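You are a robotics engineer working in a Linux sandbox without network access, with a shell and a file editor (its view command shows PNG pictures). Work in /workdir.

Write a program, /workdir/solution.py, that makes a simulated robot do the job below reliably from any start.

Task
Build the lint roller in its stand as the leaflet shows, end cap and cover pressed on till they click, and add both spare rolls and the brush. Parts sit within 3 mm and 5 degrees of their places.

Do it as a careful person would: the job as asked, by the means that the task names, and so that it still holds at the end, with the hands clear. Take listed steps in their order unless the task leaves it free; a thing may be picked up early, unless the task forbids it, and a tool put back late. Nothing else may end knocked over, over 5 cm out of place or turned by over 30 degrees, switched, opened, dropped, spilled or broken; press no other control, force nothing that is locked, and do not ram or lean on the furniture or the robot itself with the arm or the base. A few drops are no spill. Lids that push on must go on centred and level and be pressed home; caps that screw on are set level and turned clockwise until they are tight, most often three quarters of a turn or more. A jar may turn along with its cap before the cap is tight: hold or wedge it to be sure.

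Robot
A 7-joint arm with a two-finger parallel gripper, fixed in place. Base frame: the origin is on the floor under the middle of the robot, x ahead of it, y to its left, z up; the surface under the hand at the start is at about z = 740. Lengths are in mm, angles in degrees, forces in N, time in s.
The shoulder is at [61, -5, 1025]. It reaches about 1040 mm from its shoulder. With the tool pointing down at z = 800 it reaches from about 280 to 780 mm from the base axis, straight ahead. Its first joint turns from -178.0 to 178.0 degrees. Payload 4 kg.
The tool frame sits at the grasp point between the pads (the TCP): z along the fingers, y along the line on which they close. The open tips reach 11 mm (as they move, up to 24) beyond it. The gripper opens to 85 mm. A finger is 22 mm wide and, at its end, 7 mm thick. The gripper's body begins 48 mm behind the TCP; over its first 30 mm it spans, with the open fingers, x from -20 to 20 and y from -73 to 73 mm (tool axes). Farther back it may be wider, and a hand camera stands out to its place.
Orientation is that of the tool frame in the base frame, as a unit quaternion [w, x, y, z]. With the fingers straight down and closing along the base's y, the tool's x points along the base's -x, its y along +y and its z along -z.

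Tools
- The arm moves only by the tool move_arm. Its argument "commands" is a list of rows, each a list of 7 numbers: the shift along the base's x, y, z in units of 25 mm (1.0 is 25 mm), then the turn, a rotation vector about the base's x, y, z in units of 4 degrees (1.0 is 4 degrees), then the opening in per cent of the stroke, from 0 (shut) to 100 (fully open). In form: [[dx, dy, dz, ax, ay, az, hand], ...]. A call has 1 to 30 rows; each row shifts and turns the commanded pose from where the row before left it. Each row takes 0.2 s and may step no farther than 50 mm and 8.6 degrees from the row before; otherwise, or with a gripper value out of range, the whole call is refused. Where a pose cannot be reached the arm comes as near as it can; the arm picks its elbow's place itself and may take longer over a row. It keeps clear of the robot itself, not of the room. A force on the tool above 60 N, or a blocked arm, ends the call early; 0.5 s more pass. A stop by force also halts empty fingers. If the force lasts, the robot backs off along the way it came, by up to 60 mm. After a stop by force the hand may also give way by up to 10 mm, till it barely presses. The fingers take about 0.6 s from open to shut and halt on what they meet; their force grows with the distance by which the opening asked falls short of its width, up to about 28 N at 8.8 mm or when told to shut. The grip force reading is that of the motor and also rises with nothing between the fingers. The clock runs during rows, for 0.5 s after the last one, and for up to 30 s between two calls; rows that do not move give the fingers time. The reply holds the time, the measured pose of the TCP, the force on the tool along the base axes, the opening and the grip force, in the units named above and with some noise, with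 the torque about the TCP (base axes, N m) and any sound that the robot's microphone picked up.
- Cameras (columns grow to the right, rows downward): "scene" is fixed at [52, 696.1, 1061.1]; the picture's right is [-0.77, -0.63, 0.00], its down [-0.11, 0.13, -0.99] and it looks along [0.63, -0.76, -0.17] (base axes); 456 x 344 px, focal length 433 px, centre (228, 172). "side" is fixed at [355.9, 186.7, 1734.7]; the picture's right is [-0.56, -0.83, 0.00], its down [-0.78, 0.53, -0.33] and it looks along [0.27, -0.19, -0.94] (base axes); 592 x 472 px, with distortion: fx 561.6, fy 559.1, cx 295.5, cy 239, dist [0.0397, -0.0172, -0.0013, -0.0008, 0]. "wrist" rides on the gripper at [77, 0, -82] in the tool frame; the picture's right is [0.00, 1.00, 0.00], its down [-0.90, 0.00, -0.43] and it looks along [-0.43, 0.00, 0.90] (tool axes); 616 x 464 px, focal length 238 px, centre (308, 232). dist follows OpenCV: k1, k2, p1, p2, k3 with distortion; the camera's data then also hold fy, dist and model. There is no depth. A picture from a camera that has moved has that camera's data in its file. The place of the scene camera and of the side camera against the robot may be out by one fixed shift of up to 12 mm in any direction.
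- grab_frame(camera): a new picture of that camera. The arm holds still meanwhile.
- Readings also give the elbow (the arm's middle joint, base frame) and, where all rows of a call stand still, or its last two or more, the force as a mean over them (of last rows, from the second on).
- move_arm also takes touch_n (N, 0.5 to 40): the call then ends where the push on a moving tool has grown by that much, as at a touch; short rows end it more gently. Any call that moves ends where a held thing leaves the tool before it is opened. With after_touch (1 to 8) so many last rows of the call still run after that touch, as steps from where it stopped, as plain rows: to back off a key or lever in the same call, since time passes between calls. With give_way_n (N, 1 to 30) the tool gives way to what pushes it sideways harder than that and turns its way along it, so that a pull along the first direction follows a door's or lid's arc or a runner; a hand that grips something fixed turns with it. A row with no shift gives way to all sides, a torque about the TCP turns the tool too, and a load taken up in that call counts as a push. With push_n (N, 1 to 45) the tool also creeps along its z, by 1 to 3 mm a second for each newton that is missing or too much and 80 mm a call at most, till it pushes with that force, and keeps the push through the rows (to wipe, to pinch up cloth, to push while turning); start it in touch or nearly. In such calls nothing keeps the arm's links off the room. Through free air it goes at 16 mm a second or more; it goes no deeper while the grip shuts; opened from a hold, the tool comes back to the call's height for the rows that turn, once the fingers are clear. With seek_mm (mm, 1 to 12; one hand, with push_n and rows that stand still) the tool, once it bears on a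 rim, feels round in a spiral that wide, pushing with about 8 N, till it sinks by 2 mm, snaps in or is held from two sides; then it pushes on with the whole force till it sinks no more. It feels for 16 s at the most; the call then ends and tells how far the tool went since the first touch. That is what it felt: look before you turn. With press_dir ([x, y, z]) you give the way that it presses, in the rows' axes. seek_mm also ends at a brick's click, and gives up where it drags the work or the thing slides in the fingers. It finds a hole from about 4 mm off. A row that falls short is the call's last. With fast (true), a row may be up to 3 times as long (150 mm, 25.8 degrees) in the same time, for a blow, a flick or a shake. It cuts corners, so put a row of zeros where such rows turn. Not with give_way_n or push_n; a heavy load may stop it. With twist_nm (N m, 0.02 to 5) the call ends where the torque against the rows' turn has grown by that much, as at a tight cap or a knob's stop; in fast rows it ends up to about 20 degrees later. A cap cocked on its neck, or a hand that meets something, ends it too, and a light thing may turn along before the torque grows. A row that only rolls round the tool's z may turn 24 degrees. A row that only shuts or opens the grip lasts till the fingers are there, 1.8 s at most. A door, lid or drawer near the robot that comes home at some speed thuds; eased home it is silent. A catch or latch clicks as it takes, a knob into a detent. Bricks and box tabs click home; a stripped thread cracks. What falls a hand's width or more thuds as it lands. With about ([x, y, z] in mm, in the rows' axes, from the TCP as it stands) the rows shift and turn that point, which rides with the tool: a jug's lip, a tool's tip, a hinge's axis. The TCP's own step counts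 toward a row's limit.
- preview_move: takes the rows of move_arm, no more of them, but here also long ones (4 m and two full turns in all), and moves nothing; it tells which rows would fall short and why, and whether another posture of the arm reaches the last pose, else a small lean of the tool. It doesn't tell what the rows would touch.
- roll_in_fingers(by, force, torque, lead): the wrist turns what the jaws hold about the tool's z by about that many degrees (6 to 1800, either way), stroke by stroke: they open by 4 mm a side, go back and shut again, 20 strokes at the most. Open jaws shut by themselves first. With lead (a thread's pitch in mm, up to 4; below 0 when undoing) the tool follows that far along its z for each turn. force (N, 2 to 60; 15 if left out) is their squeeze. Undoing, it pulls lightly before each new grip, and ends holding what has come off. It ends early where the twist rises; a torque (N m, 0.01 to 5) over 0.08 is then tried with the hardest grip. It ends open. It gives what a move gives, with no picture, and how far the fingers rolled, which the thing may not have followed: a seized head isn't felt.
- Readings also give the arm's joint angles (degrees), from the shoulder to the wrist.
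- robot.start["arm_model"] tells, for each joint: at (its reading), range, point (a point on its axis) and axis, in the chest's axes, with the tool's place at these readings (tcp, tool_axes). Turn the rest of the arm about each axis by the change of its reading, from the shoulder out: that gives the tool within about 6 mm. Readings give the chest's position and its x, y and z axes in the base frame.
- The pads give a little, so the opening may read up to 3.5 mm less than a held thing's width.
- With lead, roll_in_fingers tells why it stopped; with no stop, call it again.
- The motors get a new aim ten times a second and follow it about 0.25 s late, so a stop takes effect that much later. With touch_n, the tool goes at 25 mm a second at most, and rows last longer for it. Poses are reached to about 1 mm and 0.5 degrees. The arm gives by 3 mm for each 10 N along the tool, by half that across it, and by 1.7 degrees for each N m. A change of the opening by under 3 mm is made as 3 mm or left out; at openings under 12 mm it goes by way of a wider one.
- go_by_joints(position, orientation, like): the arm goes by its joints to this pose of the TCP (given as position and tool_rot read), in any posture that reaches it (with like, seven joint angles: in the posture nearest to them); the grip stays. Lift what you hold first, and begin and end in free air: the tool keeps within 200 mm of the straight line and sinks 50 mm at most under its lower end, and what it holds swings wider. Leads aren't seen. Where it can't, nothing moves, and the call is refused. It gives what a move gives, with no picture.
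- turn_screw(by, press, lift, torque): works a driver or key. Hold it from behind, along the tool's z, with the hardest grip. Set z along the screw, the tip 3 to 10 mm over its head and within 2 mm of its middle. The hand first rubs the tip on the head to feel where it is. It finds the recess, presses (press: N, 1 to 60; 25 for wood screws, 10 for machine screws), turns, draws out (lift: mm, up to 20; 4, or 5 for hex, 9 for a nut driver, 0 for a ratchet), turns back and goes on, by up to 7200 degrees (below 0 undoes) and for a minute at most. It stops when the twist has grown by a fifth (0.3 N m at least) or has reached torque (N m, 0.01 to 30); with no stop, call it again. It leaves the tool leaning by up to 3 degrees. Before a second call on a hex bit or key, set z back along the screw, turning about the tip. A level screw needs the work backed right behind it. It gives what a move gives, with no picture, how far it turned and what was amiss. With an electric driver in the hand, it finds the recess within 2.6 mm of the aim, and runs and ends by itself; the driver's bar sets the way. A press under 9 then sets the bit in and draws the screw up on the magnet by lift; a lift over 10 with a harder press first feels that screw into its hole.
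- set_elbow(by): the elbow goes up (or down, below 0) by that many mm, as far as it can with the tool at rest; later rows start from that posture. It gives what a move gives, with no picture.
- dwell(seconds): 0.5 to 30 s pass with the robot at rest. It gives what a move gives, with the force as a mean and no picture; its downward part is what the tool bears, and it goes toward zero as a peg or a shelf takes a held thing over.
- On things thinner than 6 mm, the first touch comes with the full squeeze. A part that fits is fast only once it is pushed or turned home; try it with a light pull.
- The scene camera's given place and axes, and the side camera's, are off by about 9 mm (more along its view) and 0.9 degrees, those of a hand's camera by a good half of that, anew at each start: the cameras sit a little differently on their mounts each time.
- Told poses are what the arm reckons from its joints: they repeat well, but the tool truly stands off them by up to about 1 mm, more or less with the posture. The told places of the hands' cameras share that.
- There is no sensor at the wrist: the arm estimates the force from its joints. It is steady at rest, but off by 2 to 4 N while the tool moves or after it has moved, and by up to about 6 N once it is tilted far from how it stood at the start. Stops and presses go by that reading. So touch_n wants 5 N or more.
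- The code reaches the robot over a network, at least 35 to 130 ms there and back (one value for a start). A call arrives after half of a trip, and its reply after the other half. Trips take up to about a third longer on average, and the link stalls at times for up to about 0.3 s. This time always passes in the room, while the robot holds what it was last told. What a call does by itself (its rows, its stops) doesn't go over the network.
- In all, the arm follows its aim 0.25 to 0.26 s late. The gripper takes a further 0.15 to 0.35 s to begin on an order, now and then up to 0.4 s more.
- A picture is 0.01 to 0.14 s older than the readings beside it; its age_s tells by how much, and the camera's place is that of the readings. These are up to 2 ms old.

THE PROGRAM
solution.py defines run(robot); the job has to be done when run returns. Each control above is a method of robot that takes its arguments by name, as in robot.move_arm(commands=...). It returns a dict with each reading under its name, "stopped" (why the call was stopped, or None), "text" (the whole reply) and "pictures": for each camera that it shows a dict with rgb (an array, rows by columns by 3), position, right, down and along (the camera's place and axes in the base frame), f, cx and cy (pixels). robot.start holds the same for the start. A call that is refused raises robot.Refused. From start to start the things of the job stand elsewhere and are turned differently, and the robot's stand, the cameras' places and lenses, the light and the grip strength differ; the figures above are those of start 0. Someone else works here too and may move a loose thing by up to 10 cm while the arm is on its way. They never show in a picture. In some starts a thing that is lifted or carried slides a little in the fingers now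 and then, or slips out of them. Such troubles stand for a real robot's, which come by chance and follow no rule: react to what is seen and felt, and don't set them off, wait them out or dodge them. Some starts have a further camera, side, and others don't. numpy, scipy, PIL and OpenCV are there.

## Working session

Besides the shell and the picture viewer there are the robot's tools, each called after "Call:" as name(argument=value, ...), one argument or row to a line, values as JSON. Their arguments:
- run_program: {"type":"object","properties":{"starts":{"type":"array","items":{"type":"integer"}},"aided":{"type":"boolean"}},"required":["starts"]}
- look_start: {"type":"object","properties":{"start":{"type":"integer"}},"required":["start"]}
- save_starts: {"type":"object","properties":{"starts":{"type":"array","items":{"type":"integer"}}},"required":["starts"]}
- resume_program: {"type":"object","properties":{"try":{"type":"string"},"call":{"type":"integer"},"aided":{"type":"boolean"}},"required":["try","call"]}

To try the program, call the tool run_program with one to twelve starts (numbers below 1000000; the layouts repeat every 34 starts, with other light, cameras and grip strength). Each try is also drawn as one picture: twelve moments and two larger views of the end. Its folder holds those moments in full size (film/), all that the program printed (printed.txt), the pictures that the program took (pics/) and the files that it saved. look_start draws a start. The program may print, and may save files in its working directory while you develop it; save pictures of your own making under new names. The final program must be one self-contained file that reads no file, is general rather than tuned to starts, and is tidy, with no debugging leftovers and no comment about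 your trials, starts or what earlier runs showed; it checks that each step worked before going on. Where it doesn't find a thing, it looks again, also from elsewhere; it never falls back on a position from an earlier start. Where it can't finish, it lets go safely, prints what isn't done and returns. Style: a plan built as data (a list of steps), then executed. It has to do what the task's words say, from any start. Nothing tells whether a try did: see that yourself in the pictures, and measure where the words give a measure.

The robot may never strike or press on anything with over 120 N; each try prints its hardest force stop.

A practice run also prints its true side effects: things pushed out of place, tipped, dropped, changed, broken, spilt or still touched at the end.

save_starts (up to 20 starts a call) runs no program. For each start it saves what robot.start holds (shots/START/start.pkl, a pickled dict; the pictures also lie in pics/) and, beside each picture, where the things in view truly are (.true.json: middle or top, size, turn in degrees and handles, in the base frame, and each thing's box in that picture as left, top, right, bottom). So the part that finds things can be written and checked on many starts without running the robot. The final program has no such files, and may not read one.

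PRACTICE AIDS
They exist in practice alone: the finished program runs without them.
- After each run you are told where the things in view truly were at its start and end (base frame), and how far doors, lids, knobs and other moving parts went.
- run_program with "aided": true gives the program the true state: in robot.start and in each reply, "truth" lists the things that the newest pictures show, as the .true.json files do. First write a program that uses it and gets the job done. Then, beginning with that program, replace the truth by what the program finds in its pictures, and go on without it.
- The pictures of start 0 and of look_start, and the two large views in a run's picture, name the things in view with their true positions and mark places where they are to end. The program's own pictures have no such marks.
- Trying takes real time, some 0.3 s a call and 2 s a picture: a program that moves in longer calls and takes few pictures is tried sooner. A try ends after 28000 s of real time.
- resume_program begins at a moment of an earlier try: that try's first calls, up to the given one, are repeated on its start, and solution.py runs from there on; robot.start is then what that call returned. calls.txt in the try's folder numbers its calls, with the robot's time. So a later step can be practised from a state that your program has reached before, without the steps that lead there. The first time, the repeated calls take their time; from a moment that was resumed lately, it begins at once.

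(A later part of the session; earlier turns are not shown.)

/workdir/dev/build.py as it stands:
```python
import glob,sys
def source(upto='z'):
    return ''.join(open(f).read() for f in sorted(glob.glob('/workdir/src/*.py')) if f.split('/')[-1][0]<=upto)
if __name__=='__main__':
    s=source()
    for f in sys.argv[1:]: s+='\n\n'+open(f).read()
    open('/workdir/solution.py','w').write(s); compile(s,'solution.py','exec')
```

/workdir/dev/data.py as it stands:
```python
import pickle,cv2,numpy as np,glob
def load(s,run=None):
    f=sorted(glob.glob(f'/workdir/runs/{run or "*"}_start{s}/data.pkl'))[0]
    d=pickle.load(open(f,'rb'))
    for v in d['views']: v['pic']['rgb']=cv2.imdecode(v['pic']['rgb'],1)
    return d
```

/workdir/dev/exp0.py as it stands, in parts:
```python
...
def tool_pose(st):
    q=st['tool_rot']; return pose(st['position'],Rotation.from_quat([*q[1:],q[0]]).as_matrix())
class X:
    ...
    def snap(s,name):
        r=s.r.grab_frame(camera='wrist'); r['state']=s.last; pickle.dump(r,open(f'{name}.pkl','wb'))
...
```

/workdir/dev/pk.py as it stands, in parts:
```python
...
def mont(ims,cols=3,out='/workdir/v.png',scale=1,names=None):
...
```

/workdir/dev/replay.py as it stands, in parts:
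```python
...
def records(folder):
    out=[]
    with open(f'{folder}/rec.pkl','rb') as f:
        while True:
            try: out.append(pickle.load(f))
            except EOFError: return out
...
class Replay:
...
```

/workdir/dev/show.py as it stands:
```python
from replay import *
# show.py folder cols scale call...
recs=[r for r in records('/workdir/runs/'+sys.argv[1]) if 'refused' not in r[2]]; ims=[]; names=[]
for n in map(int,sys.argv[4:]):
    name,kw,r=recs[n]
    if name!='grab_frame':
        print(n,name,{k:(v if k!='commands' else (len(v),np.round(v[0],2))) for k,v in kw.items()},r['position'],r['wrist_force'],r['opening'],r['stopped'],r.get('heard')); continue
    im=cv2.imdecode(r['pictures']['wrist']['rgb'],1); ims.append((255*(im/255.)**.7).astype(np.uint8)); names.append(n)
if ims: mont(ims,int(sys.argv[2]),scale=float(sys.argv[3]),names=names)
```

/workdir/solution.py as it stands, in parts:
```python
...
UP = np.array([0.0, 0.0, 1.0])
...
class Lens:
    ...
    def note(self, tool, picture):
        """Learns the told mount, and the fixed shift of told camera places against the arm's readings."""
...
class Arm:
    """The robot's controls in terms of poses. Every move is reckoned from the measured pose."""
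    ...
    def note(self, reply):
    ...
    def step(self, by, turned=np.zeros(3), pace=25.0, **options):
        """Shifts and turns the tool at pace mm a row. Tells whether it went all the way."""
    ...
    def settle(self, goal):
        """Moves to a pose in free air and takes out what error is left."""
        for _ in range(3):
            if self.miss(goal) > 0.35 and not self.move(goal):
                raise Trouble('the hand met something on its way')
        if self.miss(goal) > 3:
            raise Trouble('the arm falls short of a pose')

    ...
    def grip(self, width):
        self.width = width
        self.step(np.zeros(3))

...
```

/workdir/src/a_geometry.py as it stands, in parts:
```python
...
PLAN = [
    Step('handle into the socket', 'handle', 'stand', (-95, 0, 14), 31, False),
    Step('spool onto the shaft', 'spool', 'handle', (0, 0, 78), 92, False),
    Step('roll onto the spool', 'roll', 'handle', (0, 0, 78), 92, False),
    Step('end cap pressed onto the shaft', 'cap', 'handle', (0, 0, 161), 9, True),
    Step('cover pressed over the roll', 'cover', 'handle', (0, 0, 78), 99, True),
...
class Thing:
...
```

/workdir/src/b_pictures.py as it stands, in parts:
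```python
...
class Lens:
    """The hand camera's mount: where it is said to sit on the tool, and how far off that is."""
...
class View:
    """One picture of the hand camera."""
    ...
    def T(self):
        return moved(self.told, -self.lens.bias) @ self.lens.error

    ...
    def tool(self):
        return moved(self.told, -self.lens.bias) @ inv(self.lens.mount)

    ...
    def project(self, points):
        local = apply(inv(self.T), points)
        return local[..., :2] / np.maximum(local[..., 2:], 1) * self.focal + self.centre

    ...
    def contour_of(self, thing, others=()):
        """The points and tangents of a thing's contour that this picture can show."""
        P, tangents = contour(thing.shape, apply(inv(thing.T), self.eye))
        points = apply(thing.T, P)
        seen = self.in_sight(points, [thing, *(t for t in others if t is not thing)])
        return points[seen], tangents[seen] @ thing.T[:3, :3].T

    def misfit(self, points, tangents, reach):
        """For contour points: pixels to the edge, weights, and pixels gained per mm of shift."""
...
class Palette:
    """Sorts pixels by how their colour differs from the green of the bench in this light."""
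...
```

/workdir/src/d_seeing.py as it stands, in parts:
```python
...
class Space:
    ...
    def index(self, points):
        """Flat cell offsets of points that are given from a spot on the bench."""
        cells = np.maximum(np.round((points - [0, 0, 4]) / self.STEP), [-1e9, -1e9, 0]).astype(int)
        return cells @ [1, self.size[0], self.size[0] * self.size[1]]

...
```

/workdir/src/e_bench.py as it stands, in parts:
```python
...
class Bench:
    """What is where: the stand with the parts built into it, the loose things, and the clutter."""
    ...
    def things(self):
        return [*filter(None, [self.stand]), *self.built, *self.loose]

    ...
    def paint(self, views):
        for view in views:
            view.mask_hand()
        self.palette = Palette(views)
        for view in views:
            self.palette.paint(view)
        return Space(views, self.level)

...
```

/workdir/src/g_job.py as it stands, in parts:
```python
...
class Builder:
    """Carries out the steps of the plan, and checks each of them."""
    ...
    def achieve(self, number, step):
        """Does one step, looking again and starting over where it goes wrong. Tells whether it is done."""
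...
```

View /workdir/start0/pics/000_side.png

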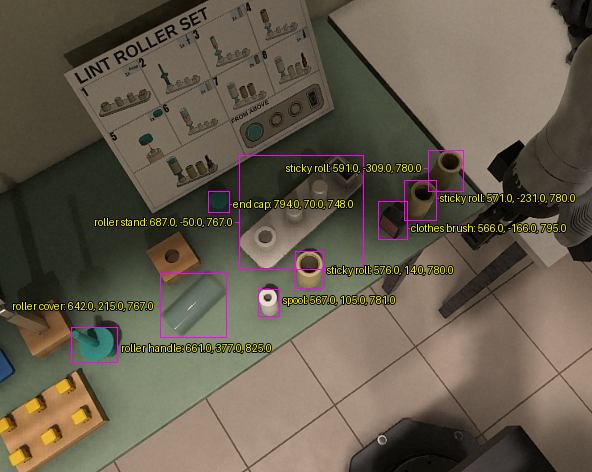

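```bash
cd /workdir/dev && cat pk.py && cat > snap.py <<'E'
from replay import *
# snap.py folder : replays with the run's own source and pickles the state at each close look
import sys
folder=sys.argv[1]
R=Replay(folder); out={}
def tt(things): return [(t.kind,t.T.copy()) for t in things]
f=Bench.look
def look(self):
    v=f(self); b=B
    out[R.n]=dict(things=tt(self.things),nb=len(self.built),load=b.load and self.things.index(b.load),in_hand=b.in_hand,lens=copy.deepcopy(self.arm.lens.__dict__),pal=self.palette.__dict__,truth=R.truth,level=self.level,opening=self.arm.opening)
    return v
Bench.look=look
B=Builder(R)
try:
    for n,s in enumerate(PLAN):
        if not B.achieve(n,s): break
except End as e: print(e)
pickle.dump(out,open(f'/workdir/runs/{folder}/snap.pkl','wb')); print(list(out))
E
(time python3 snap.py 015_start17) 2>&1 | tail -8 & (python3 snap.py 015_start12 2>&1 | tail -8); wait
```

```text
import sys,pickle,numpy as np
from PIL import Image, ImageDraw
def pic(f):
    r=pickle.load(open(f,'rb')); return list(r['pictures'].values())[0]
def mont(ims,cols=3,out='/workdir/v.png',scale=1,names=None):
    ims=[Image.fromarray(np.asarray(i).astype(np.uint8)) for i in ims]
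    w,h=int(max(i.width for i in ims)*scale),int(max(i.height for i in ims)*scale)
    W=Image.new('RGB',(w*cols,h*((len(ims)+cols-1)//cols)))
    for i,im in enumerate(ims):
        im=im.resize((int(im.width*scale),int(im.height*scale)),Image.LANCZOS)
        if names: ImageDraw.Draw(im).text((3,3),str(names[i]),fill=(255,255,0))
        W.paste(im,((i%cols)*w,(i//cols)*h))
    W.save(out)
if __name__=='__main__':
    d=sys.argv[3]; mont([pic(f'{d}/{n}.pkl')['rgb'] for n in sys.argv[4:]],int(sys.argv[1]),scale=float(sys.argv[2]),names=sys.argv[4:])
roll onto the spool: the roll is not where it was
[34, 40, 45, 52, 55, 61, 67, 72, 76, 82, 116, 122, 127, 137, 141, 147, 152, 159, 177, 183, 194, 201, 221, 227, 232, 242, 246, 252, 258, 268, 272, 278, 283, 290]

real	0m43.721s
user	0m42.785s
sys	0m0.552s
cover pressed over the roll: the stand is not where it was
cover pressed over the roll: the cover did not click
cover pressed over the roll: the cover did not click
cover pressed over the roll: the cover did not click
cover pressed over the roll: the cover did not click
cover pressed over the roll: the cover did not click
cover pressed over the roll: the cover did not click
[33, 39, 44, 51, 55, 61, 66, 74, 78, 84, 89, 99, 109, 112, 118, 123, 130, 145, 151, 157, 162]
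```

```bash
cd /workdir/dev && cat > sv.py <<'E'
from replay import *
_c={}
def snap(folder,n):
    if folder not in _c: _c[folder]=(pickle.load(open(f'/workdir/runs/{folder}/snap.pkl','rb')),records('/workdir/runs/'+folder))
    S,recs=_c[folder]; s=S[n]; lens=Lens(); lens.__dict__=s['lens']
    p=recs[n][2]['pictures']['wrist']; p={**p,'rgb':cv2.imdecode(p['rgb'],1)}
    v=View(p,lens,s['opening']); pal=Palette.__new__(Palette); pal.__dict__=s['pal']; pal.paint(v)
    th=[Thing(k,T.copy()) for k,T in s['things']]
    load=th[s['load']] if s['load'] else None
    if load: load.T=v.tool@s['in_hand']
    return v,th,load,s
def fitpic(v,thing,things,z=3,gamma=.7,pad=25,raw=False):
    im=(255*(v.rgb/255.)**gamma).astype(np.uint8); im=cv2.resize(im,None,fx=z,fy=z,interpolation=cv2.INTER_CUBIC)
    P,Tn=v.contour_of(thing,things); off,w,_=v.misfit(P,Tn,2.5); U=v.project(P)
    if not raw:
      for u,o,ww in zip((U+.5)*z,off,w): cv2.circle(im,(int(u[0]),int(u[1])),1,(0,255,0) if abs(o)<.9 and ww>.5 else (255,255,0) if abs(o)<.9 else (255,0,0),-1)
    a=np.maximum(U.min(0)-pad,0).astype(int)*z; b=(U.max(0)+pad).astype(int)*z
    return im[a[1]:b[1],a[0]:b[0]]
E
cat > e.py <<'E'
from sv import *
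ims=[]
for f,n in [('015_start17',127),('015_start17',232),('015_start17',258)]:
    v,th,l,s=snap(f,n); ims.append(fitpic(v,l,th))
for f,n in [('015_start17',127),('015_start17',232),('015_start17',258)]:
    v,th,l,s=snap(f,n); ims.append(fitpic(v,l,th,raw=True))
mont(ims,3)
E
python3 e.py
```

```text
(no output)
```

View /workdir/v.png

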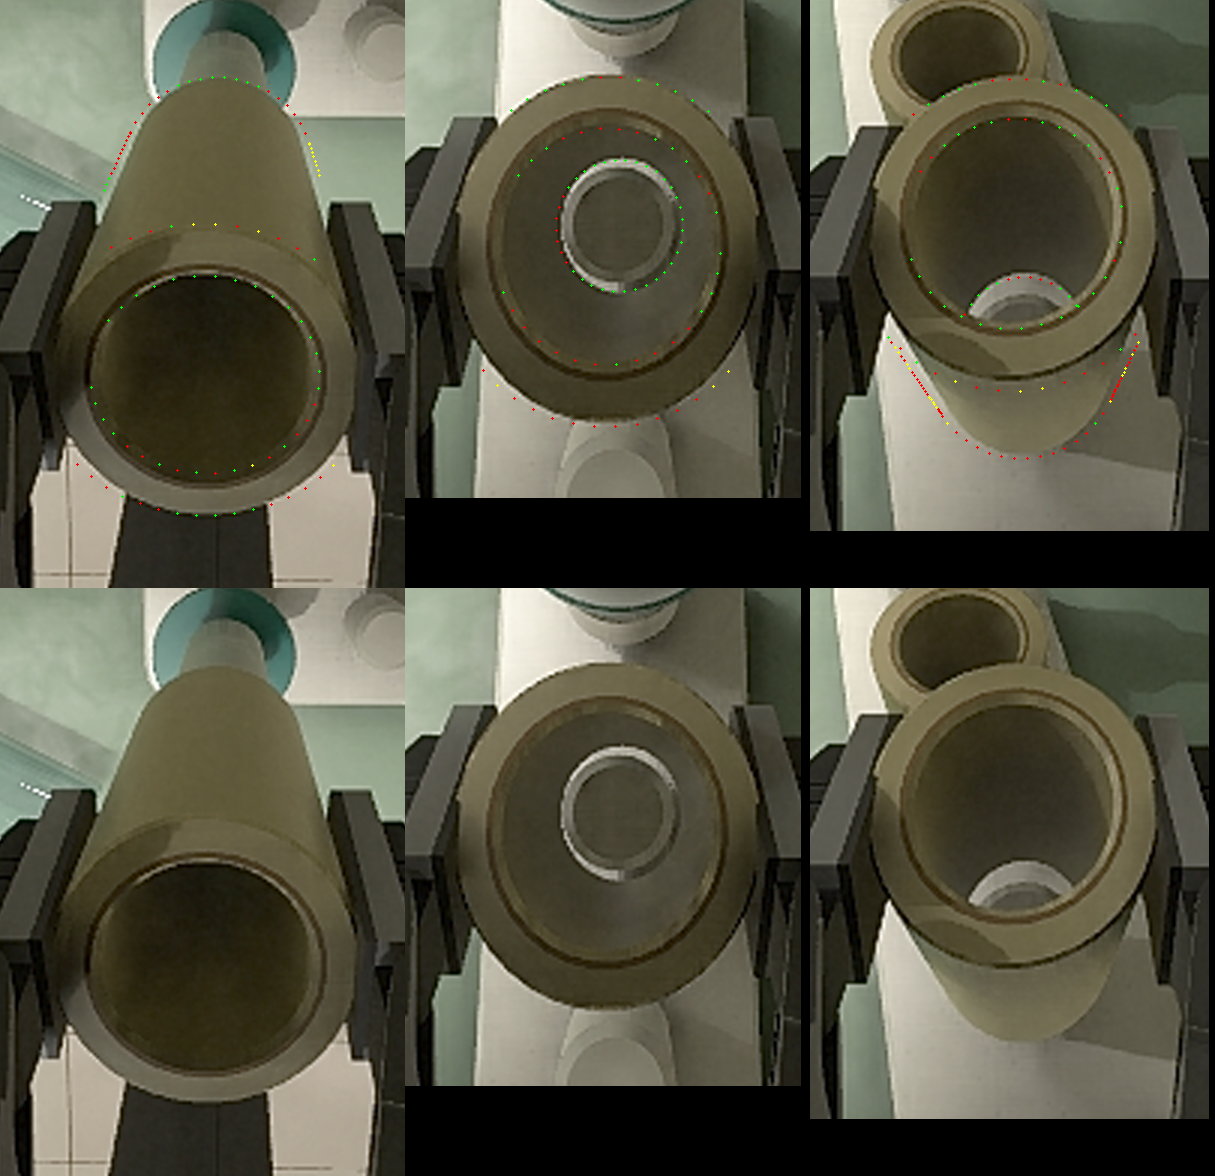

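```bash
cd /workdir/dev && python3 show.py 015_start17 3 1 223 226 227 231 232 233 234 235 236 237 238 239 257 258 259 260 261 262 263 264 265| cut -c1-260; grep -n "roll\|FEEL" ../runs/015_start12/log.txt | cut -c1-220 | head -30; python3 - <<'E'
import json
for t in json.load(open('/workdir/shots/0/pics/'+[f for f in __import__('os').listdir('/workdir/shots/0/pics') if 'side' in f and 'true' in f][0])) if True else []:
    print(t)
E
```

```text
223 move_arm {'commands': (1, array([-0.01,  0.  ,  0.  ,  0.02, -0.03,  0.02, 75.06]))} [728.1, -320.8, 810.2] [-0.8, 0.2, 1.4] 64.1 None None
226 move_arm {'commands': (1, array([ 0.  ,  0.  ,  0.  ,  0.  ,  0.  ,  0.  , 42.35]))} [727.8, -322.5, 809.6] [-0.2, 0.9, -1.3] 40.9 None None
227 move_arm {'commands': (3, array([ 0.  ,  0.  ,  0.93,  0.  ,  0.  ,  0.  , 42.35]))} [727.3, -322.3, 878.5] [-2.4, 0.9, -0.7] 40.9 None None
231 move_arm {'commands': (1, array([-0.03, -0.04, -0.2 ,  0.03,  0.04,  0.05, 42.35]))} [622.9, -89.4, 872.6] [-0.9, 2.6, -0.4] 40.9 None None
232 move_arm {'commands': (1, array([ 0.03, -0.  , -0.  ,  0.03,  0.04,  0.05, 42.35]))} [624.0, -89.8, 872.4] [-0.8, 2.8, -0.2] 40.9 None None
233 move_arm {'commands': (1, array([-0.01,  0.02,  0.01, -0.03, -0.06, -0.09, 42.35]))} [623.1, -89.3, 872.6] [-1.4, 2.9, -1.4] 40.9 None None
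234 move_arm {'commands': (14, array([-0.  , -0.  , -0.15,  0.  ,  0.  ,  0.  , 42.35])), 'touch_n': 6} [623.6, -89.0, 859.7] [-2.6, 2.2, 1.2] 40.9 stopped in row 6: the force on the tool changed by as much as was asked; the commanded pose now lies on the row'
235 move_arm {'commands': (3, array([ 0.  ,  0.  ,  0.  ,  0.  ,  0.  ,  0.  , 42.35])), 'push_n': 8, 'seek_mm': 5, 'press_dir': [-9.894807896279114e-06, -6.39732251829618e-05, -0.9999999979047604]} [620.9, -89.5, 853.9] [4.6, -2.9, 4.9] 41.2 None None
236 move_arm {'commands': (9, array([-0.  , -0.  , -0.15,  0.  ,  0.  ,  0.  , 42.35])), 'touch_n': 6} [620.6, -88.4, 853.3] [-2.1, 1.8, 0.3] 40.9 stopped in row 3: the force on the tool changed by as much as was asked; the commanded pose now lies on the row's
237 move_arm {'commands': (3, array([ 0.  ,  0.  ,  0.  ,  0.  ,  0.  ,  0.  , 42.35])), 'push_n': 8, 'seek_mm': 5, 'press_dir': [-9.894807896279114e-06, -6.39732251829618e-05, -0.9999999979047604]} [623.9, -90.8, 819.3] [-2.2, 1.5, 7.1] 41.9 None None
238 move_arm {'commands': (1, array([ 0.  ,  0.  ,  0.  ,  0.  ,  0.  ,  0.  , 70.47]))} [623.9, -90.8, 819.3] [-0.9, 4.6, -0.2] 60.5 None None
239 move_arm {'commands': (5, array([-0.  , -0.35,  0.9 ,  0.  ,  0.  ,  0.  , 70.47]))} [623.4, -133.5, 929.4] [-2.7, 1.3, -1.5] 60.5 None None
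257 move_arm {'commands': (3, array([-0.01, -0.02,  0.04, -0.82,  0.2 ,  0.01, 42.35]))} [624.0, -157.9, 881.2] [-1.9, 1.9, 0.6] 40.9 None None
258 move_arm {'commands': (1, array([ 0.02, -0.03, -0.02, -0.04, -0.02,  0.02, 42.35]))} [624.9, -158.4, 880.3] [-3.2, 0.9, 0.4] 40.9 None None
259 move_arm {'commands': (1, array([-0.02, -0.01,  0.02, -0.04, -0.02,  0.02, 42.35]))} [624.2, -159.2, 881.6] [-1.8, 3.0, -1.9] 40.9 None None
260 move_arm {'commands': (14, array([-0.  , -0.  , -0.15,  0.  ,  0.  ,  0.  , 42.35])), 'touch_n': 6} [624.5, -158.8, 869.3] [-2.6, 1.4, -0.1] 40.9 stopped in row 5: the force on the tool changed by as much as was asked; the commanded pose now lies on the ro
261 move_arm {'commands': (3, array([ 0.  ,  0.  ,  0.  ,  0.  ,  0.  ,  0.  , 42.35])), 'push_n': 8, 'seek_mm': 5, 'press_dir': [-1.195044601912233e-05, -6.0395585951751895e-05, -0.9999999981047808]} [623.1, -153.3, 863.7] [-2.1, 1.9, 2.0] 40.3 stopped in row
262 move_arm {'commands': (9, array([-0.  , -0.  , -0.16,  0.  ,  0.  ,  0.  , 42.35])), 'touch_n': 6} [623.9, -152.9, 862.0] [0.7, 0.2, 3.2] 40.3 stopped in row 3: the force on the tool changed by as much as was asked; the commanded pose now lies on the row's
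263 move_arm {'commands': (3, array([ 0.  ,  0.  ,  0.  ,  0.  ,  0.  ,  0.  , 42.35])), 'push_n': 8, 'seek_mm': 5, 'press_dir': [-1.195044601912233e-05, -6.0395585951751895e-05, -0.9999999981047808]} [626.0, -154.9, 823.3] [-3.7, 1.6, 2.3] 41.2 stopped in row
264 move_arm {'commands': (1, array([ 0.  ,  0.  ,  0.  ,  0.  ,  0.  ,  0.  , 69.65]))} [625.9, -154.8, 823.2] [-3.4, 2.0, 1.3] 59.6 None None
265 move_arm {'commands': (5, array([-0.07, -0.42,  0.86,  0.  ,  0.  ,  0.  , 69.65]))} [617.0, -206.9, 931.2] [-1.4, 0.9, -1.2] 59.6 None None
2: 29 survey 13 level 740.0 0 [('stand', [630.0, -157.0], 0), ('leaflet', [862.0, -165.0], 29), ('handle', [745.0, 135.0], 0), ('roll', [561.0, -426.0], 0), ('roll', [674.0, -355.0], 0), ('roll', [517.0, -318.0], 0), ('s
18: 71   FEEL [  1.    4.9 -32.8] [-1.21  0.24 -0.47] 
24: 78   measure roll [ 0.3   0.14 -0.  ] [-0. -0.  0.] m 1.00 1.00 0.99 est-true [ 0.22 -0.14 -0.31] tilt 0/0.0
25: 84   measure roll [ 0.17 -0.48 -0.  ] [ 0.  0. -0.] m 1.00 0.97 0.81 est-true [ 0.39 -0.61 -0.31] tilt 0/0.0
26: 86 picked roll cost 2 tilt 10 op 41.2 [-39.  48.   3.  65.  -2.  57.  -4.]
27: 89   load roll [-6.33 -0.02  8.72] [ 0.   -0.48  0.  ] m 0.84 0.92 0.34 -> m 0.90 1.00 0.59 est-true [-4.39  0.17 -9.37] tilt 1/0.6
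29: 94   FEEL [-1.3 -5.  -2.6] [-0.05 -0.81  0.69] 
30: 96   FEEL [-4.2  1.3 -2.1] [-0.45 -0.48 -0.04] 
31: 97 slid roll False [-5.35 -1.61 68.04] [-0.35 -1.54  0.16] F [-0.2 -1.3 -0.1] stopped in row 3: the force on the tool changed by clicks 0 [-10.  30.  -4.  80.   1.  58.   9.]
32: 99   load roll [-1.75  0.   -0.62] [-0.   -0.46 -0.  ] m 0.08 0.94 0.32 -> m 0.89 1.00 0.58 est-true [ -4.77   0.03 -13.76] tilt 3/1.4
34:104   FEEL [-2.  -2.5 -1.5] [ 0.01 -0.35 -0.  ] 
35:106   FEEL [ -1.5   0.2 -59.7] [ 0.79  1.16 -0.02] 
36:106 slid roll True [-5.14 -3.36  6.48] [0.93 0.69 0.33] F [ 1.7 -1.7  2.4]  clicks 0 [-12.  34.  -4.  84.  -1.  51.  11.]
38:109   confirm roll True m 0.75 0.87 0.88 est-true [-0.24  0.01 -0.35] tilt 0/0.2
63:200 survey 15 level 740.0 5 [('stand', [630.0, -157.0], 0), ('leaflet', [862.0, -165.0], 29), ('roll', [517.0, -318.0], 0), ('roll', [674.0, -355.0], 0), ('brush', [538.0, -48.0], 0)]
66:258   confirm roll False m 5.16 0.00 0.19 
67:258 survey 15 level 740.0 5 [('stand', [630.0, -157.0], 0), ('leaflet', [862.0, -165.0], 29), ('roll', [517.0, -318.0], 0), ('roll', [674.0, -355.0], 0), ('brush', [538.0, -48.0], 0)]
70:312   confirm roll False m 5.07 0.00 0.16 
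71:312 survey 13 level 740.0 5 [('stand', [630.0, -157.0], 0), ('leaflet', [862.0, -165.0], 29), ('roll', [517.0, -318.0], 0), ('roll', [674.0, -355.0], 0), ('brush', [538.0, -48.0], 0)]
74:369   confirm roll False m 5.39 0.00 0.17 
75:369 survey 15 level 740.0 5 [('stand', [630.0, -157.0], 0), ('leaflet', [862.0, -165.0], 29), ('roll', [674.0, -355.0], 0), ('roll', [517.0, -318.0], 0), ('brush', [538.0, -48.0], 0)]
78:428   confirm roll False m 4.90 0.00 0.18 
79:428 survey 15 level 740.0 5 [('stand', [629.0, -157.0], 0), ('leaflet', [863.0, -165.0], 29), ('roll', [517.0, -318.0], 0), ('roll', [674.0, -355.0], 0), ('brush', [537.0, -47.0], 0)]
82:483   confirm roll False m 5.09 0.00 0.20 
83:483 survey 13 level 740.0 5 [('stand', [630.0, -157.0], 0), ('leaflet', [862.0, -165.0], 29), ('roll', [517.0, -318.0], 0), ('roll', [674.0, -355.0], 0), ('brush', [538.0, -48.0], 0)]
time_s
things
```

```bash
cd /workdir/dev && sed -n 220,240p ../runs/015_start17/calls.txt | cut -c1-250; cat > x1.py <<'E'
np.set_printoptions(precision=1,suppress=True,linewidth=200)
import pickle
def run(robot):
    import types
    st=dict(robot.start); st0=pickle.loads(START)
    for k in ('arm_model','chest position','chest axes'): st.setdefault(k,st0[k])
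    class R:
        Refused=robot.Refused; start=st
        def __getattr__(s,n):
            def f(**k):
                s.last=getattr(robot,n)(**k); return s.last
            return f
    r=R(); arm=Arm(r); arm.width=60
    for ask in (44,43,42,41,40,38):
        arm.grip(56); arm.grip(ask); arm.step(np.zeros(3)); print(ask,arm.opening,r.last['grip_force']); r.grab_frame(camera='wrist')
    arm.grip(56); arm.grip(42); arm.step(70*UP)
    for kw in GO: arm.note(r.go_by_joints(**kw))
    goal=arm.T.copy(); goal[:3,3]=[623.5,-89.4,872.5]; arm.settle(goal); r.grab_frame(camera='wrist')
    for k in range(13):
        arm.step(-4.5*UP,pace=4,touch_n=15); print(arm.T[:3,3],arm.force,arm.opening,r.last['grip_force'],arm.stopped[:20])
    r.grab_frame(camera='wrist')
    arm.grip(60); r.grab_frame(camera='wrist')
E
python3 - <<'E'
from replay import *
recs=[r for r in records('/workdir/runs/015_start17') if 'refused' not in r[2]]
GO=[recs[k][1] for k in (228,229)]; print([recs[k][0] for k in (228,229)])
st={k:recs[0][2][k] for k in ('arm_model','chest position','chest axes')}
open('/workdir/solution.py','w').write(build.source('c')+'\nGO=%r\nSTART=%r\n'%(GO,pickle.dumps(st))+open('x1.py').read())
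E
```

```text
220 344.7 s move_arm
221 346.0 s move_arm
222 346.8 s move_arm
223 347.5 s move_arm
224 348.5 s move_arm
225 348.5 s grab_frame
226 349.8 s move_arm
227 350.9 s move_arm
228 354.5 s go_by_joints
229 355.5 s go_by_joints
230 355.6 s grab_frame
231 357.3 s move_arm
232 358.0 s move_arm
233 358.8 s move_arm
234 360.5 s move_arm
235 377.6 s move_arm
236 378.8 s move_arm
237 390.1 s move_arm
238 391.7 s move_arm
239 393.4 s move_arm
240 393.4 s grab_frame
['go_by_joints', 'go_by_joints']
```

Call:
resume_program(
  try="015_start17",
  call=224,
  aided=true,
)

```text
start 17: the program ran to its end; ended at 389 s after 47 calls; force stops 0; side effects: none; picture: runs/016_start17/film.png
truly, at the start (base frame, mm): roller stand middle [625.0, -108.0, 767.0], turned -88.0 degrees; roller handle middle [626.0, 238.0, 825.0], turned -77.0 degrees; spool middle [541.0, -56.0, 781.0], turned 118.0 degrees; sticky roll middle [730.0, -321.0, 780.0], turned 33.0 degrees; sticky roll middle [600.0, -350.0, 780.0], turned -132.0 degrees; sticky roll middle [518.0, -204.0, 780.0], turned 28.0 degrees; clothes brush middle [498.0, -385.0, 795.0], turned -128.0 degrees; end cap middle [745.0, -143.0, 748.0], turned -54.0 degrees; roller cover middle [536.0, 105.0, 767.0], turned -117.0 degrees; sock peg middle [527.0, 353.0, 779.0], turned -90.0 degrees; sock peg middle [583.0, 353.0, 779.0], turned -90.0 degrees; sock peg middle [527.0, 405.0, 779.0], turned -90.0 degrees; sock peg middle [583.0, 405.0, 779.0], turned -90.0 degrees; peg block middle [555.0, 405.0, 758.0], turned -90.0 degrees; airer post middle [700.0, 345.0, 847.0], turned -90.0 degrees; sock peg middle [527.0, 457.0, 779.0], turned -90.0 degrees
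truly, at the end (base frame, mm): roller stand middle [625.0, -109.0, 767.0], turned -88.0 degrees; roller handle middle [622.0, -14.0, 839.0], turned -101.0 degrees; spool middle [621.0, -14.0, 873.0], turned 138.0 degrees; sticky roll middle [624.0, -87.0, 794.0], turned 108.0 degrees; sticky roll middle [621.0, -14.0, 872.0], turned -102.0 degrees; sticky roll middle [515.0, -267.0, 763.0], turned -5.0 degrees; clothes brush middle [498.0, -385.0, 795.0], turned -128.0 degrees; end cap middle [622.0, -14.0, 923.0], turned -37.0 degrees; roller cover middle [622.0, -14.0, 885.0], turned 153.0 degrees; handle block middle [690.0, 100.0, 755.0], turned -90.0 degrees; leaflet middle [893.0, -105.0, 873.0], turned -92.0 degrees; airer post middle [700.0, 345.0, 847.0], turned -90.0 degrees; post block middle [700.0, 345.0, 760.0], turned -90.0 degrees; sock peg middle [583.0, 353.0, 779.0], turned -90.0 degrees
44 43.9 0.8
43 43.6 1.2
42 43.2 2.1
41 42.5 4.1
40 42.5 4.8
38 41.2 8.4
[623.4 -89.2 867.8] [0.1 1.2 1. ] 42.8 2.2 
[623.4 -89.3 863.8] [-1.6  0.1  0.3] 42.8 2.8 
[623.8 -89.2 859.5] [-2.3  0.2  0.8] 42.8 2.6 
[623.4 -90.1 854.5] [-2.4 -0.4  1.6] 42.8 2.7 
[623.4 -90.3 850.5] [-1.1  2.2  0.8] 42.8 2.4 
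[623.3 -89.8 846. ] [-0.8  0.7  1. ] 42.8 2.0 
[623.5 -89.5 841.5] [-1.2  2.  -1.1] 42.8 2.2 
[623.4 -90.  837.6] [-2.2  0.8  0. ] 43.2 2.8 
[623.5 -89.8 832.5] [-1.6  2.   0.5] 43.2 2.5 
[623.5 -90.1 828.5] [-1.9  1.5  1.4] 43.2 2.2 
[623.6 -89.8 823.6] [0.8 0.7 0. ] 42.8 2.6 
[623.9 -89.8 822. ] [-1.7  1.   4.5] 42.8 2.7 
[623.6 -89.6 816.9] [-1.   1.1  4.5] 42.8 2.9
```

```bash
cd /workdir/dev && ls ../runs/016_start17/pics | head -30; python3 - <<'E'
from lib import *
import glob
fs=sorted(glob.glob('/workdir/runs/016_start17/pics/*wrist.png'))
ims=[(255*(cv2.imread(f)[...,::-1]/255.)**.7).astype(np.uint8)[160:380,200:420] for f in fs[-9:]]
mont(ims,5,scale=1.3,names=[f[-13:] for f in fs[-9:]])
E
```

```text
261_wrist.json
261_wrist.png
265_wrist.json
265_wrist.png
269_wrist.json
269_wrist.png
273_wrist.json
273_wrist.png
278_wrist.json
278_wrist.png
282_wrist.json
282_wrist.png
289_wrist.json
289_wrist.png
304_wrist.json
304_wrist.png
306_wrist.json
306_wrist.png
```

View /workdir/v.png

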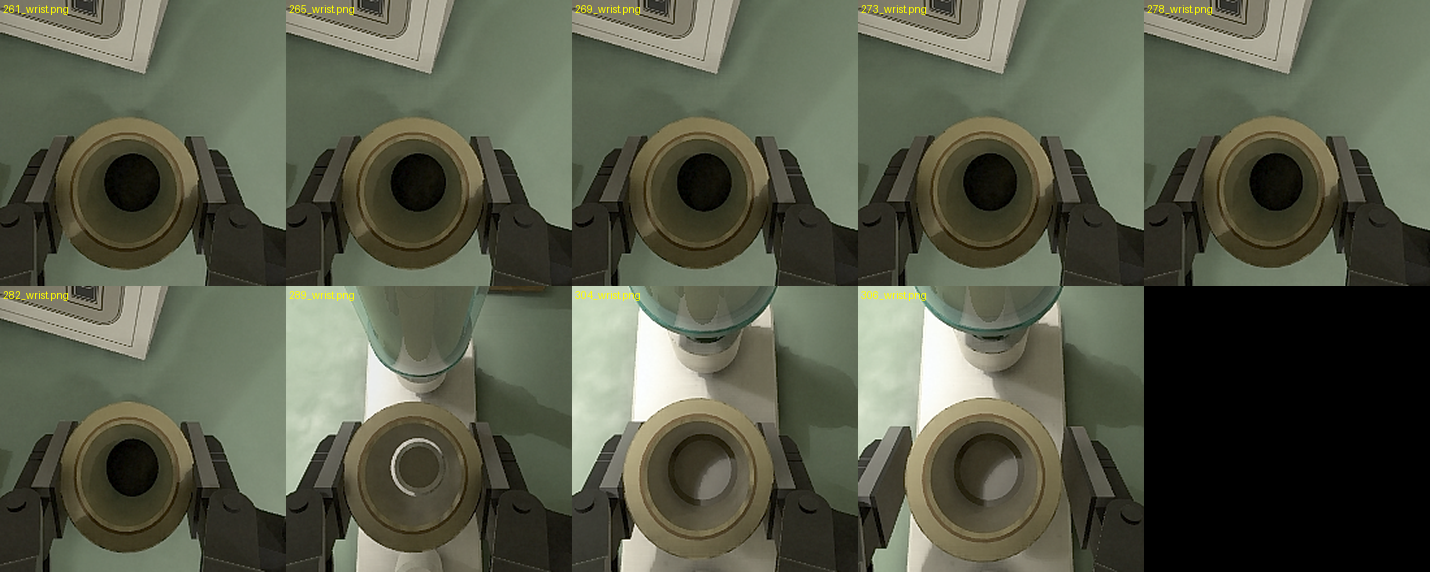

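```bash
cd /workdir/dev && python3 - <<'E'
from replay import *
recs=[r for r in records('/workdir/runs/015_start17') if 'refused' not in r[2]]
for n in range(73,85):
    name,kw,r=recs[n]
    tr=[(t['centre'],t.get('tilt')) for t in r.get('truth') or [] if t['name']=='sticky roll' and t['centre'][0]<560]
    print(n,name,r.get('clock'),r.get('position'),r.get('opening'),r.get('heard'),tr)
print(recs[76][2]['truth'][0])
E
cat ../runs/015_start12/log.txt | sed -n 40,62p | cut -c1-220
```

```text
73 go_by_joints 113.9 [508.9, -198.7, 929.3] 47.5 None [([518.0, -204.0, 780.0], 0)]
74 go_by_joints 114.7 [509.1, -198.4, 928.9] 47.5 None [([518.0, -204.0, 780.0], 0)]
75 move_arm 115.8 [509.1, -198.4, 928.9] 63.5 None [([518.0, -204.0, 780.0], 0)]
76 grab_frame None None None None [([518.0, -204.0, 780.0], 0)]
77 move_arm 118.3 [516.2, -203.4, 826.9] 63.5 None [([516.0, -267.0, 762.0], 90)]
78 move_arm 120.6 [517.9, -204.2, 807.7] 63.5 None [([515.0, -267.0, 763.0], 90)]
79 move_arm 121.4 [517.8, -204.1, 810.1] 63.5 None [([515.0, -267.0, 763.0], 90)]
80 move_arm 122.2 [517.6, -203.0, 809.8] 63.5 None [([515.0, -267.0, 763.0], 90)]
81 move_arm 123.0 [517.3, -203.3, 809.7] 63.5 None [([515.0, -267.0, 763.0], 90)]
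82 grab_frame None None None None [([515.0, -267.0, 763.0], 90)]
83 move_arm 124.3 [517.8, -203.7, 809.5] 81.5 None [([515.0, -267.0, 763.0], 90)]
84 move_arm 126.0 [507.7, -198.8, 929.0] 81.5 None [([515.0, -267.0, 763.0], 90)]
{'name': 'roller stand', 'centre': [625.0, -108.0, 767.0], 'size': [270.0, 84.0, 54.0], 'yaw': -88.0, 'tilt': 0, 'foot_top_z': [740.0, 794.0]}
109 == step 2 True 204s
112   measure cap [-0.17  0.3  -0.  ] [0. 0. 0.] m 1.00 1.00 0.83 est-true [-0.26  0.46 -0.26] tilt 0/0.0
118   measure cap [ 0.65 -0.24  0.  ] [ 0. -0.  0.] m 1.00 0.87 0.69 est-true [ 0.39  0.22 -0.26] tilt 0/0.0
120 picked cap cost 16 tilt 0 op 37.7 [ 10.  32.  -2. 106.   1.  42.   2.]
123   load cap [0.46 0.04 0.85] [-0.    1.69  0.  ] m 0.94 0.71 0.45 -> m 0.94 0.72 0.88 est-true [ 0.06 -0.28 -0.81] tilt 0/1.5
123   build True [-0.25  0.09 -0.01] [0.   0.   0.17] m 0.80 0.98 0.84 tip [-0.95  0.08 -0.01] off [ 0.32 -0.48 -0.12] m 0.08 0.59 0.79
127 slid cap True [0.78 0.63 0.78] [-0.16 -0.16 -0.15] F [ 0.7 -0.1  4.7]  clicks 0 [-5. 41.  2. 66. -2. 75. -5.]
130   build True [-0.57 -0.1   0.  ] [-0.    0.   -0.02] m 0.78 0.99 0.79 tip [-0.88  0.4   0.  ] off [-0.19 -0.8  -0.12] m 0.21 0.62 0.73
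130   confirm cap True m 1.00 1.00 0.50 est-true [-1.92  0.55 -1.3 ] tilt 0/0.2
130   build True [-0.  0.  0.] [-0.    0.    0.01] m 0.78 0.99 0.78 tip [0.7  0.07 0.  ] off [-0.23 -0.09 -0.12] m 0.08 0.00 0.96
142 pressed cap
142 == step 3 True 49s
145   measure cover [-0.77 -0.47  0.  ] [-0.    0.   -0.46] m 1.00 0.83 0.74 est-true [-0.65 -1.    0.2 ] tilt 90/90.0
151   measure cover [ 0.64 -0.4   0.  ] [-0.    0.    0.62] m 0.97 0.63 0.63 est-true [-0.56 -1.23  0.2 ] tilt 90/90.0
153 picked cover cost 13 tilt 15 op 54.5 [22. 53. -6. 64. 16. 74. 40.]
157   load cover [-0.  0.  0.] [-0. -0. -0.] m 0.87 0.62 0.53 -> m 0.87 0.62 0.53 est-true [-0.06  0.43 -0.42] tilt 1/0.4
157   build False [0. 0. 0.] [0. 0. 0.] m 0.01 0.06 0.00 tip [0. 0. 0.] off [-0.23 -0.09 -0.12] m 0.00 0.00 0.00
157 insert TROUBLE the stand is not where it was
157 build_in TROUBLE the stand is not where it was
162   load cover [0. 0. 0.] [0. 0. 0.] m 0.87 0.57 0.55 -> m 0.87 0.57 0.55 est-true [-0.35 -1.68  0.35] tilt 91/90.1
166 set down
200   build True [ 0.94 -0.04  0.02] [-0.   -0.   -0.06] m 5.15 0.99 0.77 tip [ 1.74 -0.11  0.01] off [-0.14  0.61 -0.13] m 1.24 0.58 0.79
200   confirm cover True m 3.47 0.09 0.43 est-true [  43.29 -225.56  117.81] tilt 90/0.4
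```

```bash
cd /workdir/dev && python3 - <<'E'
from replay import *
recs=[r for r in records('/workdir/runs/015_start17') if 'refused' not in r[2]]
for n in (72,73,74,75,77,78,79,80,81):
    name,kw,r=recs[n]
    if 'position' not in r: continue
    T=tool_pose(r); print(n,r['clock'],T[:3,3],'y',T[:3,1],'z',T[:3,2],r['joint angles'],r['wrist_force'],r['moment'], kw.get('commands') and (len(kw['commands']),np.round(kw['commands'][0],2)))
print(recs[77][2]['text'])
print([t for t in recs[77][2]['truth'] if t['name']=='sticky roll'])
E
sed -n 72,84p ../runs/015_start17/calls.txt
```

```text
73 113.9 [ 508.9 -198.7  929.3] y [-0.5  -0.87 -0.01] z [ 0.16 -0.08 -0.98] [-20.4, 24.4, 4.4, 99.2, -1.5, 46.2, -4.8] [-0.3, 1.8, 0.2] [-0.4, 0.05, 0.22] None
74 114.7 [ 509.1 -198.4  928.9] y [-0.5  -0.87 -0.  ] z [ 0.15 -0.08 -0.98] [-20.3, 24.5, 4.4, 99.2, -1.4, 46.3, -4.9] [-0.3, 1.6, 0.2] [-0.37, 0.06, 0.21] None
75 115.8 [ 509.1 -198.4  928.9] y [-0.5  -0.87 -0.  ] z [ 0.15 -0.08 -0.98] [-20.3, 24.5, 4.4, 99.2, -1.4, 46.3, -4.9] [-0.3, 1.5, 0.2] [-0.36, 0.05, 0.2] (1, array([ 0.  ,  0.  ,  0.  ,  0.  ,  0.  ,  0.  , 75.06]))
77 118.3 [ 516.2 -203.4  826.9] y [-0.5  -0.87  0.  ] z [ 0.15 -0.09 -0.99] [-21.7, 34.9, 2.5, 104.3, -0.4, 31.0, -6.1] [-0.4, 0.5, -1.5] [-0.09, 0.12, 0.02] (5, array([ 0.06, -0.04, -0.83, -0.01,  0.01, -0.01, 75.06]))
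78 120.6 [ 517.9 -204.2  807.7] y [-0.5  -0.87  0.  ] z [ 0.15 -0.09 -0.99] [-21.7, 37.2, 2.5, 104.8, -0.6, 28.3, -6.0] [0.0, 1.3, -0.2] [-0.25, 0.1, 0.23] (5, array([ 0.01, -0.  , -0.14,  0.  , -0.01,  0.  , 75.06]))
79 121.4 [ 517.8 -204.1  810.1] y [-0.5  -0.87  0.  ] z [ 0.15 -0.09 -0.99] [-21.7, 36.9, 2.5, 104.7, -0.6, 28.6, -6.0] [0.2, 1.6, -2.5] [-0.32, 0.09, 0.18] (1, array([-0.01,  0.01,  0.08,  0.  , -0.04,  0.01, 75.06]))
80 122.2 [ 517.6 -203.   809.8] y [-0.5  -0.87  0.  ] z [ 0.15 -0.09 -0.99] [-21.5, 36.8, 2.6, 104.8, -0.6, 28.5, -6.1] [1.0, -1.2, 1.1] [0.12, 0.24, 0.23] (1, array([-0.  ,  0.01, -0.02,  0.  , -0.04,  0.01, 75.06]))
81 123.0 [ 517.3 -203.3  809.7] y [-0.5  -0.87  0.  ] z [ 0.15 -0.09 -0.98] [-21.6, 36.7, 2.6, 105.4, -0.5, 27.6, -6.1] [-0.2, 0.9, 1.1] [-0.22, 0.06, 0.19] (1, array([ 0.  , -0.03, -0.  ,  0.  , -0.04,  0.01, 75.06]))
clock: 118.3
position: [516.2, -203.4, 826.9]
tool_rot: [0.023, 0.962, -0.258, 0.083]
wrist_force: [-0.4, 0.5, -1.5]
moment: [-0.09, 0.12, 0.02]
opening: 63.5
grip_force: 0.1
joint angles: [-21.7, 34.9, 2.5, 104.3, -0.4, 31.0, -6.1]
elbow: [282.2, -94.0, 1369.9]
joints allow a turn about the tool's z of: [220.0, -240.0]
chest position: [-0.1, 0.1, 1024.7]
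chest axes: [[1.0, 0.0, 0.0], [0.0, 1.0, 0.0], [0.0, 0.0, 1.0]]
[{'name': 'sticky roll', 'centre': [730.0, -321.0, 780.0], 'size': [46.0, 46.0, 80.0], 'yaw': 33.0, 'tilt': 0, 'foot_top_z': [740.0, 820.0]}, {'name': 'sticky roll', 'centre': [600.0, -350.0, 780.0], 'size': [46.0, 46.0, 80.0], 'yaw': -132.0, 'tilt': 0, 'foot_top_z': [740.0, 820.0]}, {'name': 'sticky roll', 'centre': [516.0, -267.0, 762.0], 'size': [46.0, 46.0, 80.0], 'yaw': -5.0, 'tilt': 90, 'foot_top_z': [730.0, 794.0]}]
72 106.0 s grab_frame
73 113.9 s go_by_joints
74 114.7 s go_by_joints
75 115.8 s move_arm
76 115.9 s grab_frame
77 118.3 s move_arm
78 120.6 s move_arm
79 121.4 s move_arm
80 122.2 s move_arm
81 123.0 s move_arm
82 123.0 s grab_frame
83 124.3 s move_arm
84 126.0 s move_arm
```

```bash
cd /workdir/dev && cat > ../solution.py <<'E'
import numpy as np
def run(robot):
    row=[0.06*5/12,-0.04*5/12,-0.83*5/12,0,0,0,75.06]
    for k in range(12):
        r=robot.move_arm(commands=[row])
        print(r['clock'],r['position'],r['wrist_force'],[(t['centre'],t['yaw'],t['tilt']) for t in r['truth'] if t['name']=='sticky roll' and t['centre'][0]<580])
E
```

```text
(no output)
```

Call:
resume_program(
  try="015_start17",
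  call=76,
  aided=true,
)

```text
start 17: the program ran to its end; ended at 126 s after 12 calls; force stops 0; side effects: none; picture: runs/017_start17/film.png
truly, at the start (base frame, mm): roller stand middle [625.0, -108.0, 767.0], turned -88.0 degrees; roller handle middle [626.0, 238.0, 825.0], turned -77.0 degrees; spool middle [541.0, -56.0, 781.0], turned 118.0 degrees; sticky roll middle [730.0, -321.0, 780.0], turned 33.0 degrees; sticky roll middle [600.0, -350.0, 780.0], turned -132.0 degrees; sticky roll middle [518.0, -204.0, 780.0], turned 28.0 degrees; clothes brush middle [498.0, -385.0, 795.0], turned -128.0 degrees; end cap middle [745.0, -143.0, 748.0], turned -54.0 degrees; roller cover middle [536.0, 105.0, 767.0], turned -117.0 degrees; sock peg middle [527.0, 353.0, 779.0], turned -90.0 degrees; sock peg middle [583.0, 353.0, 779.0], turned -90.0 degrees; sock peg middle [527.0, 405.0, 779.0], turned -90.0 degrees; sock peg middle [583.0, 405.0, 779.0], turned -90.0 degrees; peg block middle [555.0, 405.0, 758.0], turned -90.0 degrees; airer post middle [700.0, 345.0, 847.0], turned -90.0 degrees; sock peg middle [527.0, 457.0, 779.0], turned -90.0 degrees
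truly, at the end (base frame, mm): roller stand middle [625.0, -108.0, 767.0], turned -88.0 degrees; roller handle middle [621.0, -14.0, 839.0], turned -105.0 degrees; spool middle [621.0, -14.0, 873.0], turned 135.0 degrees; sticky roll middle [730.0, -321.0, 780.0], turned 33.0 degrees; sticky roll middle [600.0, -350.0, 780.0], turned -132.0 degrees; sticky roll middle [505.0, -281.0, 780.0], turned 29.0 degrees; clothes brush middle [498.0, -385.0, 795.0], turned -128.0 degrees; end cap middle [745.0, -143.0, 748.0], turned -54.0 degrees; roller cover middle [536.0, 105.0, 767.0], turned -117.0 degrees; handle block middle [690.0, 100.0, 755.0], turned -90.0 degrees; leaflet middle [893.0, -105.0, 873.0], turned -92.0 degrees
116.6 [509.9, -198.8, 920.3] [-0.9, -0.1, 0.4] [([518.0, -204.0, 780.0], 28.0, 0)]
117.4 [509.6, -198.7, 911.4] [-0.1, 1.4, 0.8] [([518.0, -204.0, 780.0], 28.0, 0)]
118.1 [511.1, -199.6, 903.0] [-0.6, 0.8, 0.3] [([518.0, -204.0, 780.0], 28.0, 0)]
118.9 [511.2, -199.8, 894.2] [-0.7, 0.7, -0.7] [([518.0, -204.0, 780.0], 28.0, 0)]
119.8 [511.5, -200.5, 885.4] [-0.2, -0.3, 0.0] [([518.0, -204.0, 780.0], 28.0, 0)]
120.5 [512.2, -200.7, 877.4] [0.0, 1.1, 0.5] [([518.0, -204.0, 780.0], 28.0, 0)]
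121.6 [512.7, -201.0, 868.4] [-0.5, 1.3, 0.7] [([508.0, -262.0, 780.0], 29.0, 0)]
122.3 [514.0, -201.5, 859.9] [0.4, -0.2, 2.2] [([505.0, -281.0, 780.0], 29.0, 0)]
123.8 [514.1, -201.7, 852.5] [-0.5, 0.9, 0.1] [([505.0, -281.0, 780.0], 29.0, 0)]
124.6 [514.8, -202.2, 843.6] [0.9, 0.2, 1.0] [([505.0, -281.0, 780.0], 29.0, 0)]
125.3 [515.3, -203.6, 835.4] [0.1, 1.7, -0.4] [([505.0, -281.0, 780.0], 29.0, 0)]
126.1 [516.0, -204.0, 827.2] [-0.7, 0.7, 0.2] [([505.0, -281.0, 780.0], 29.0, 0)]
```

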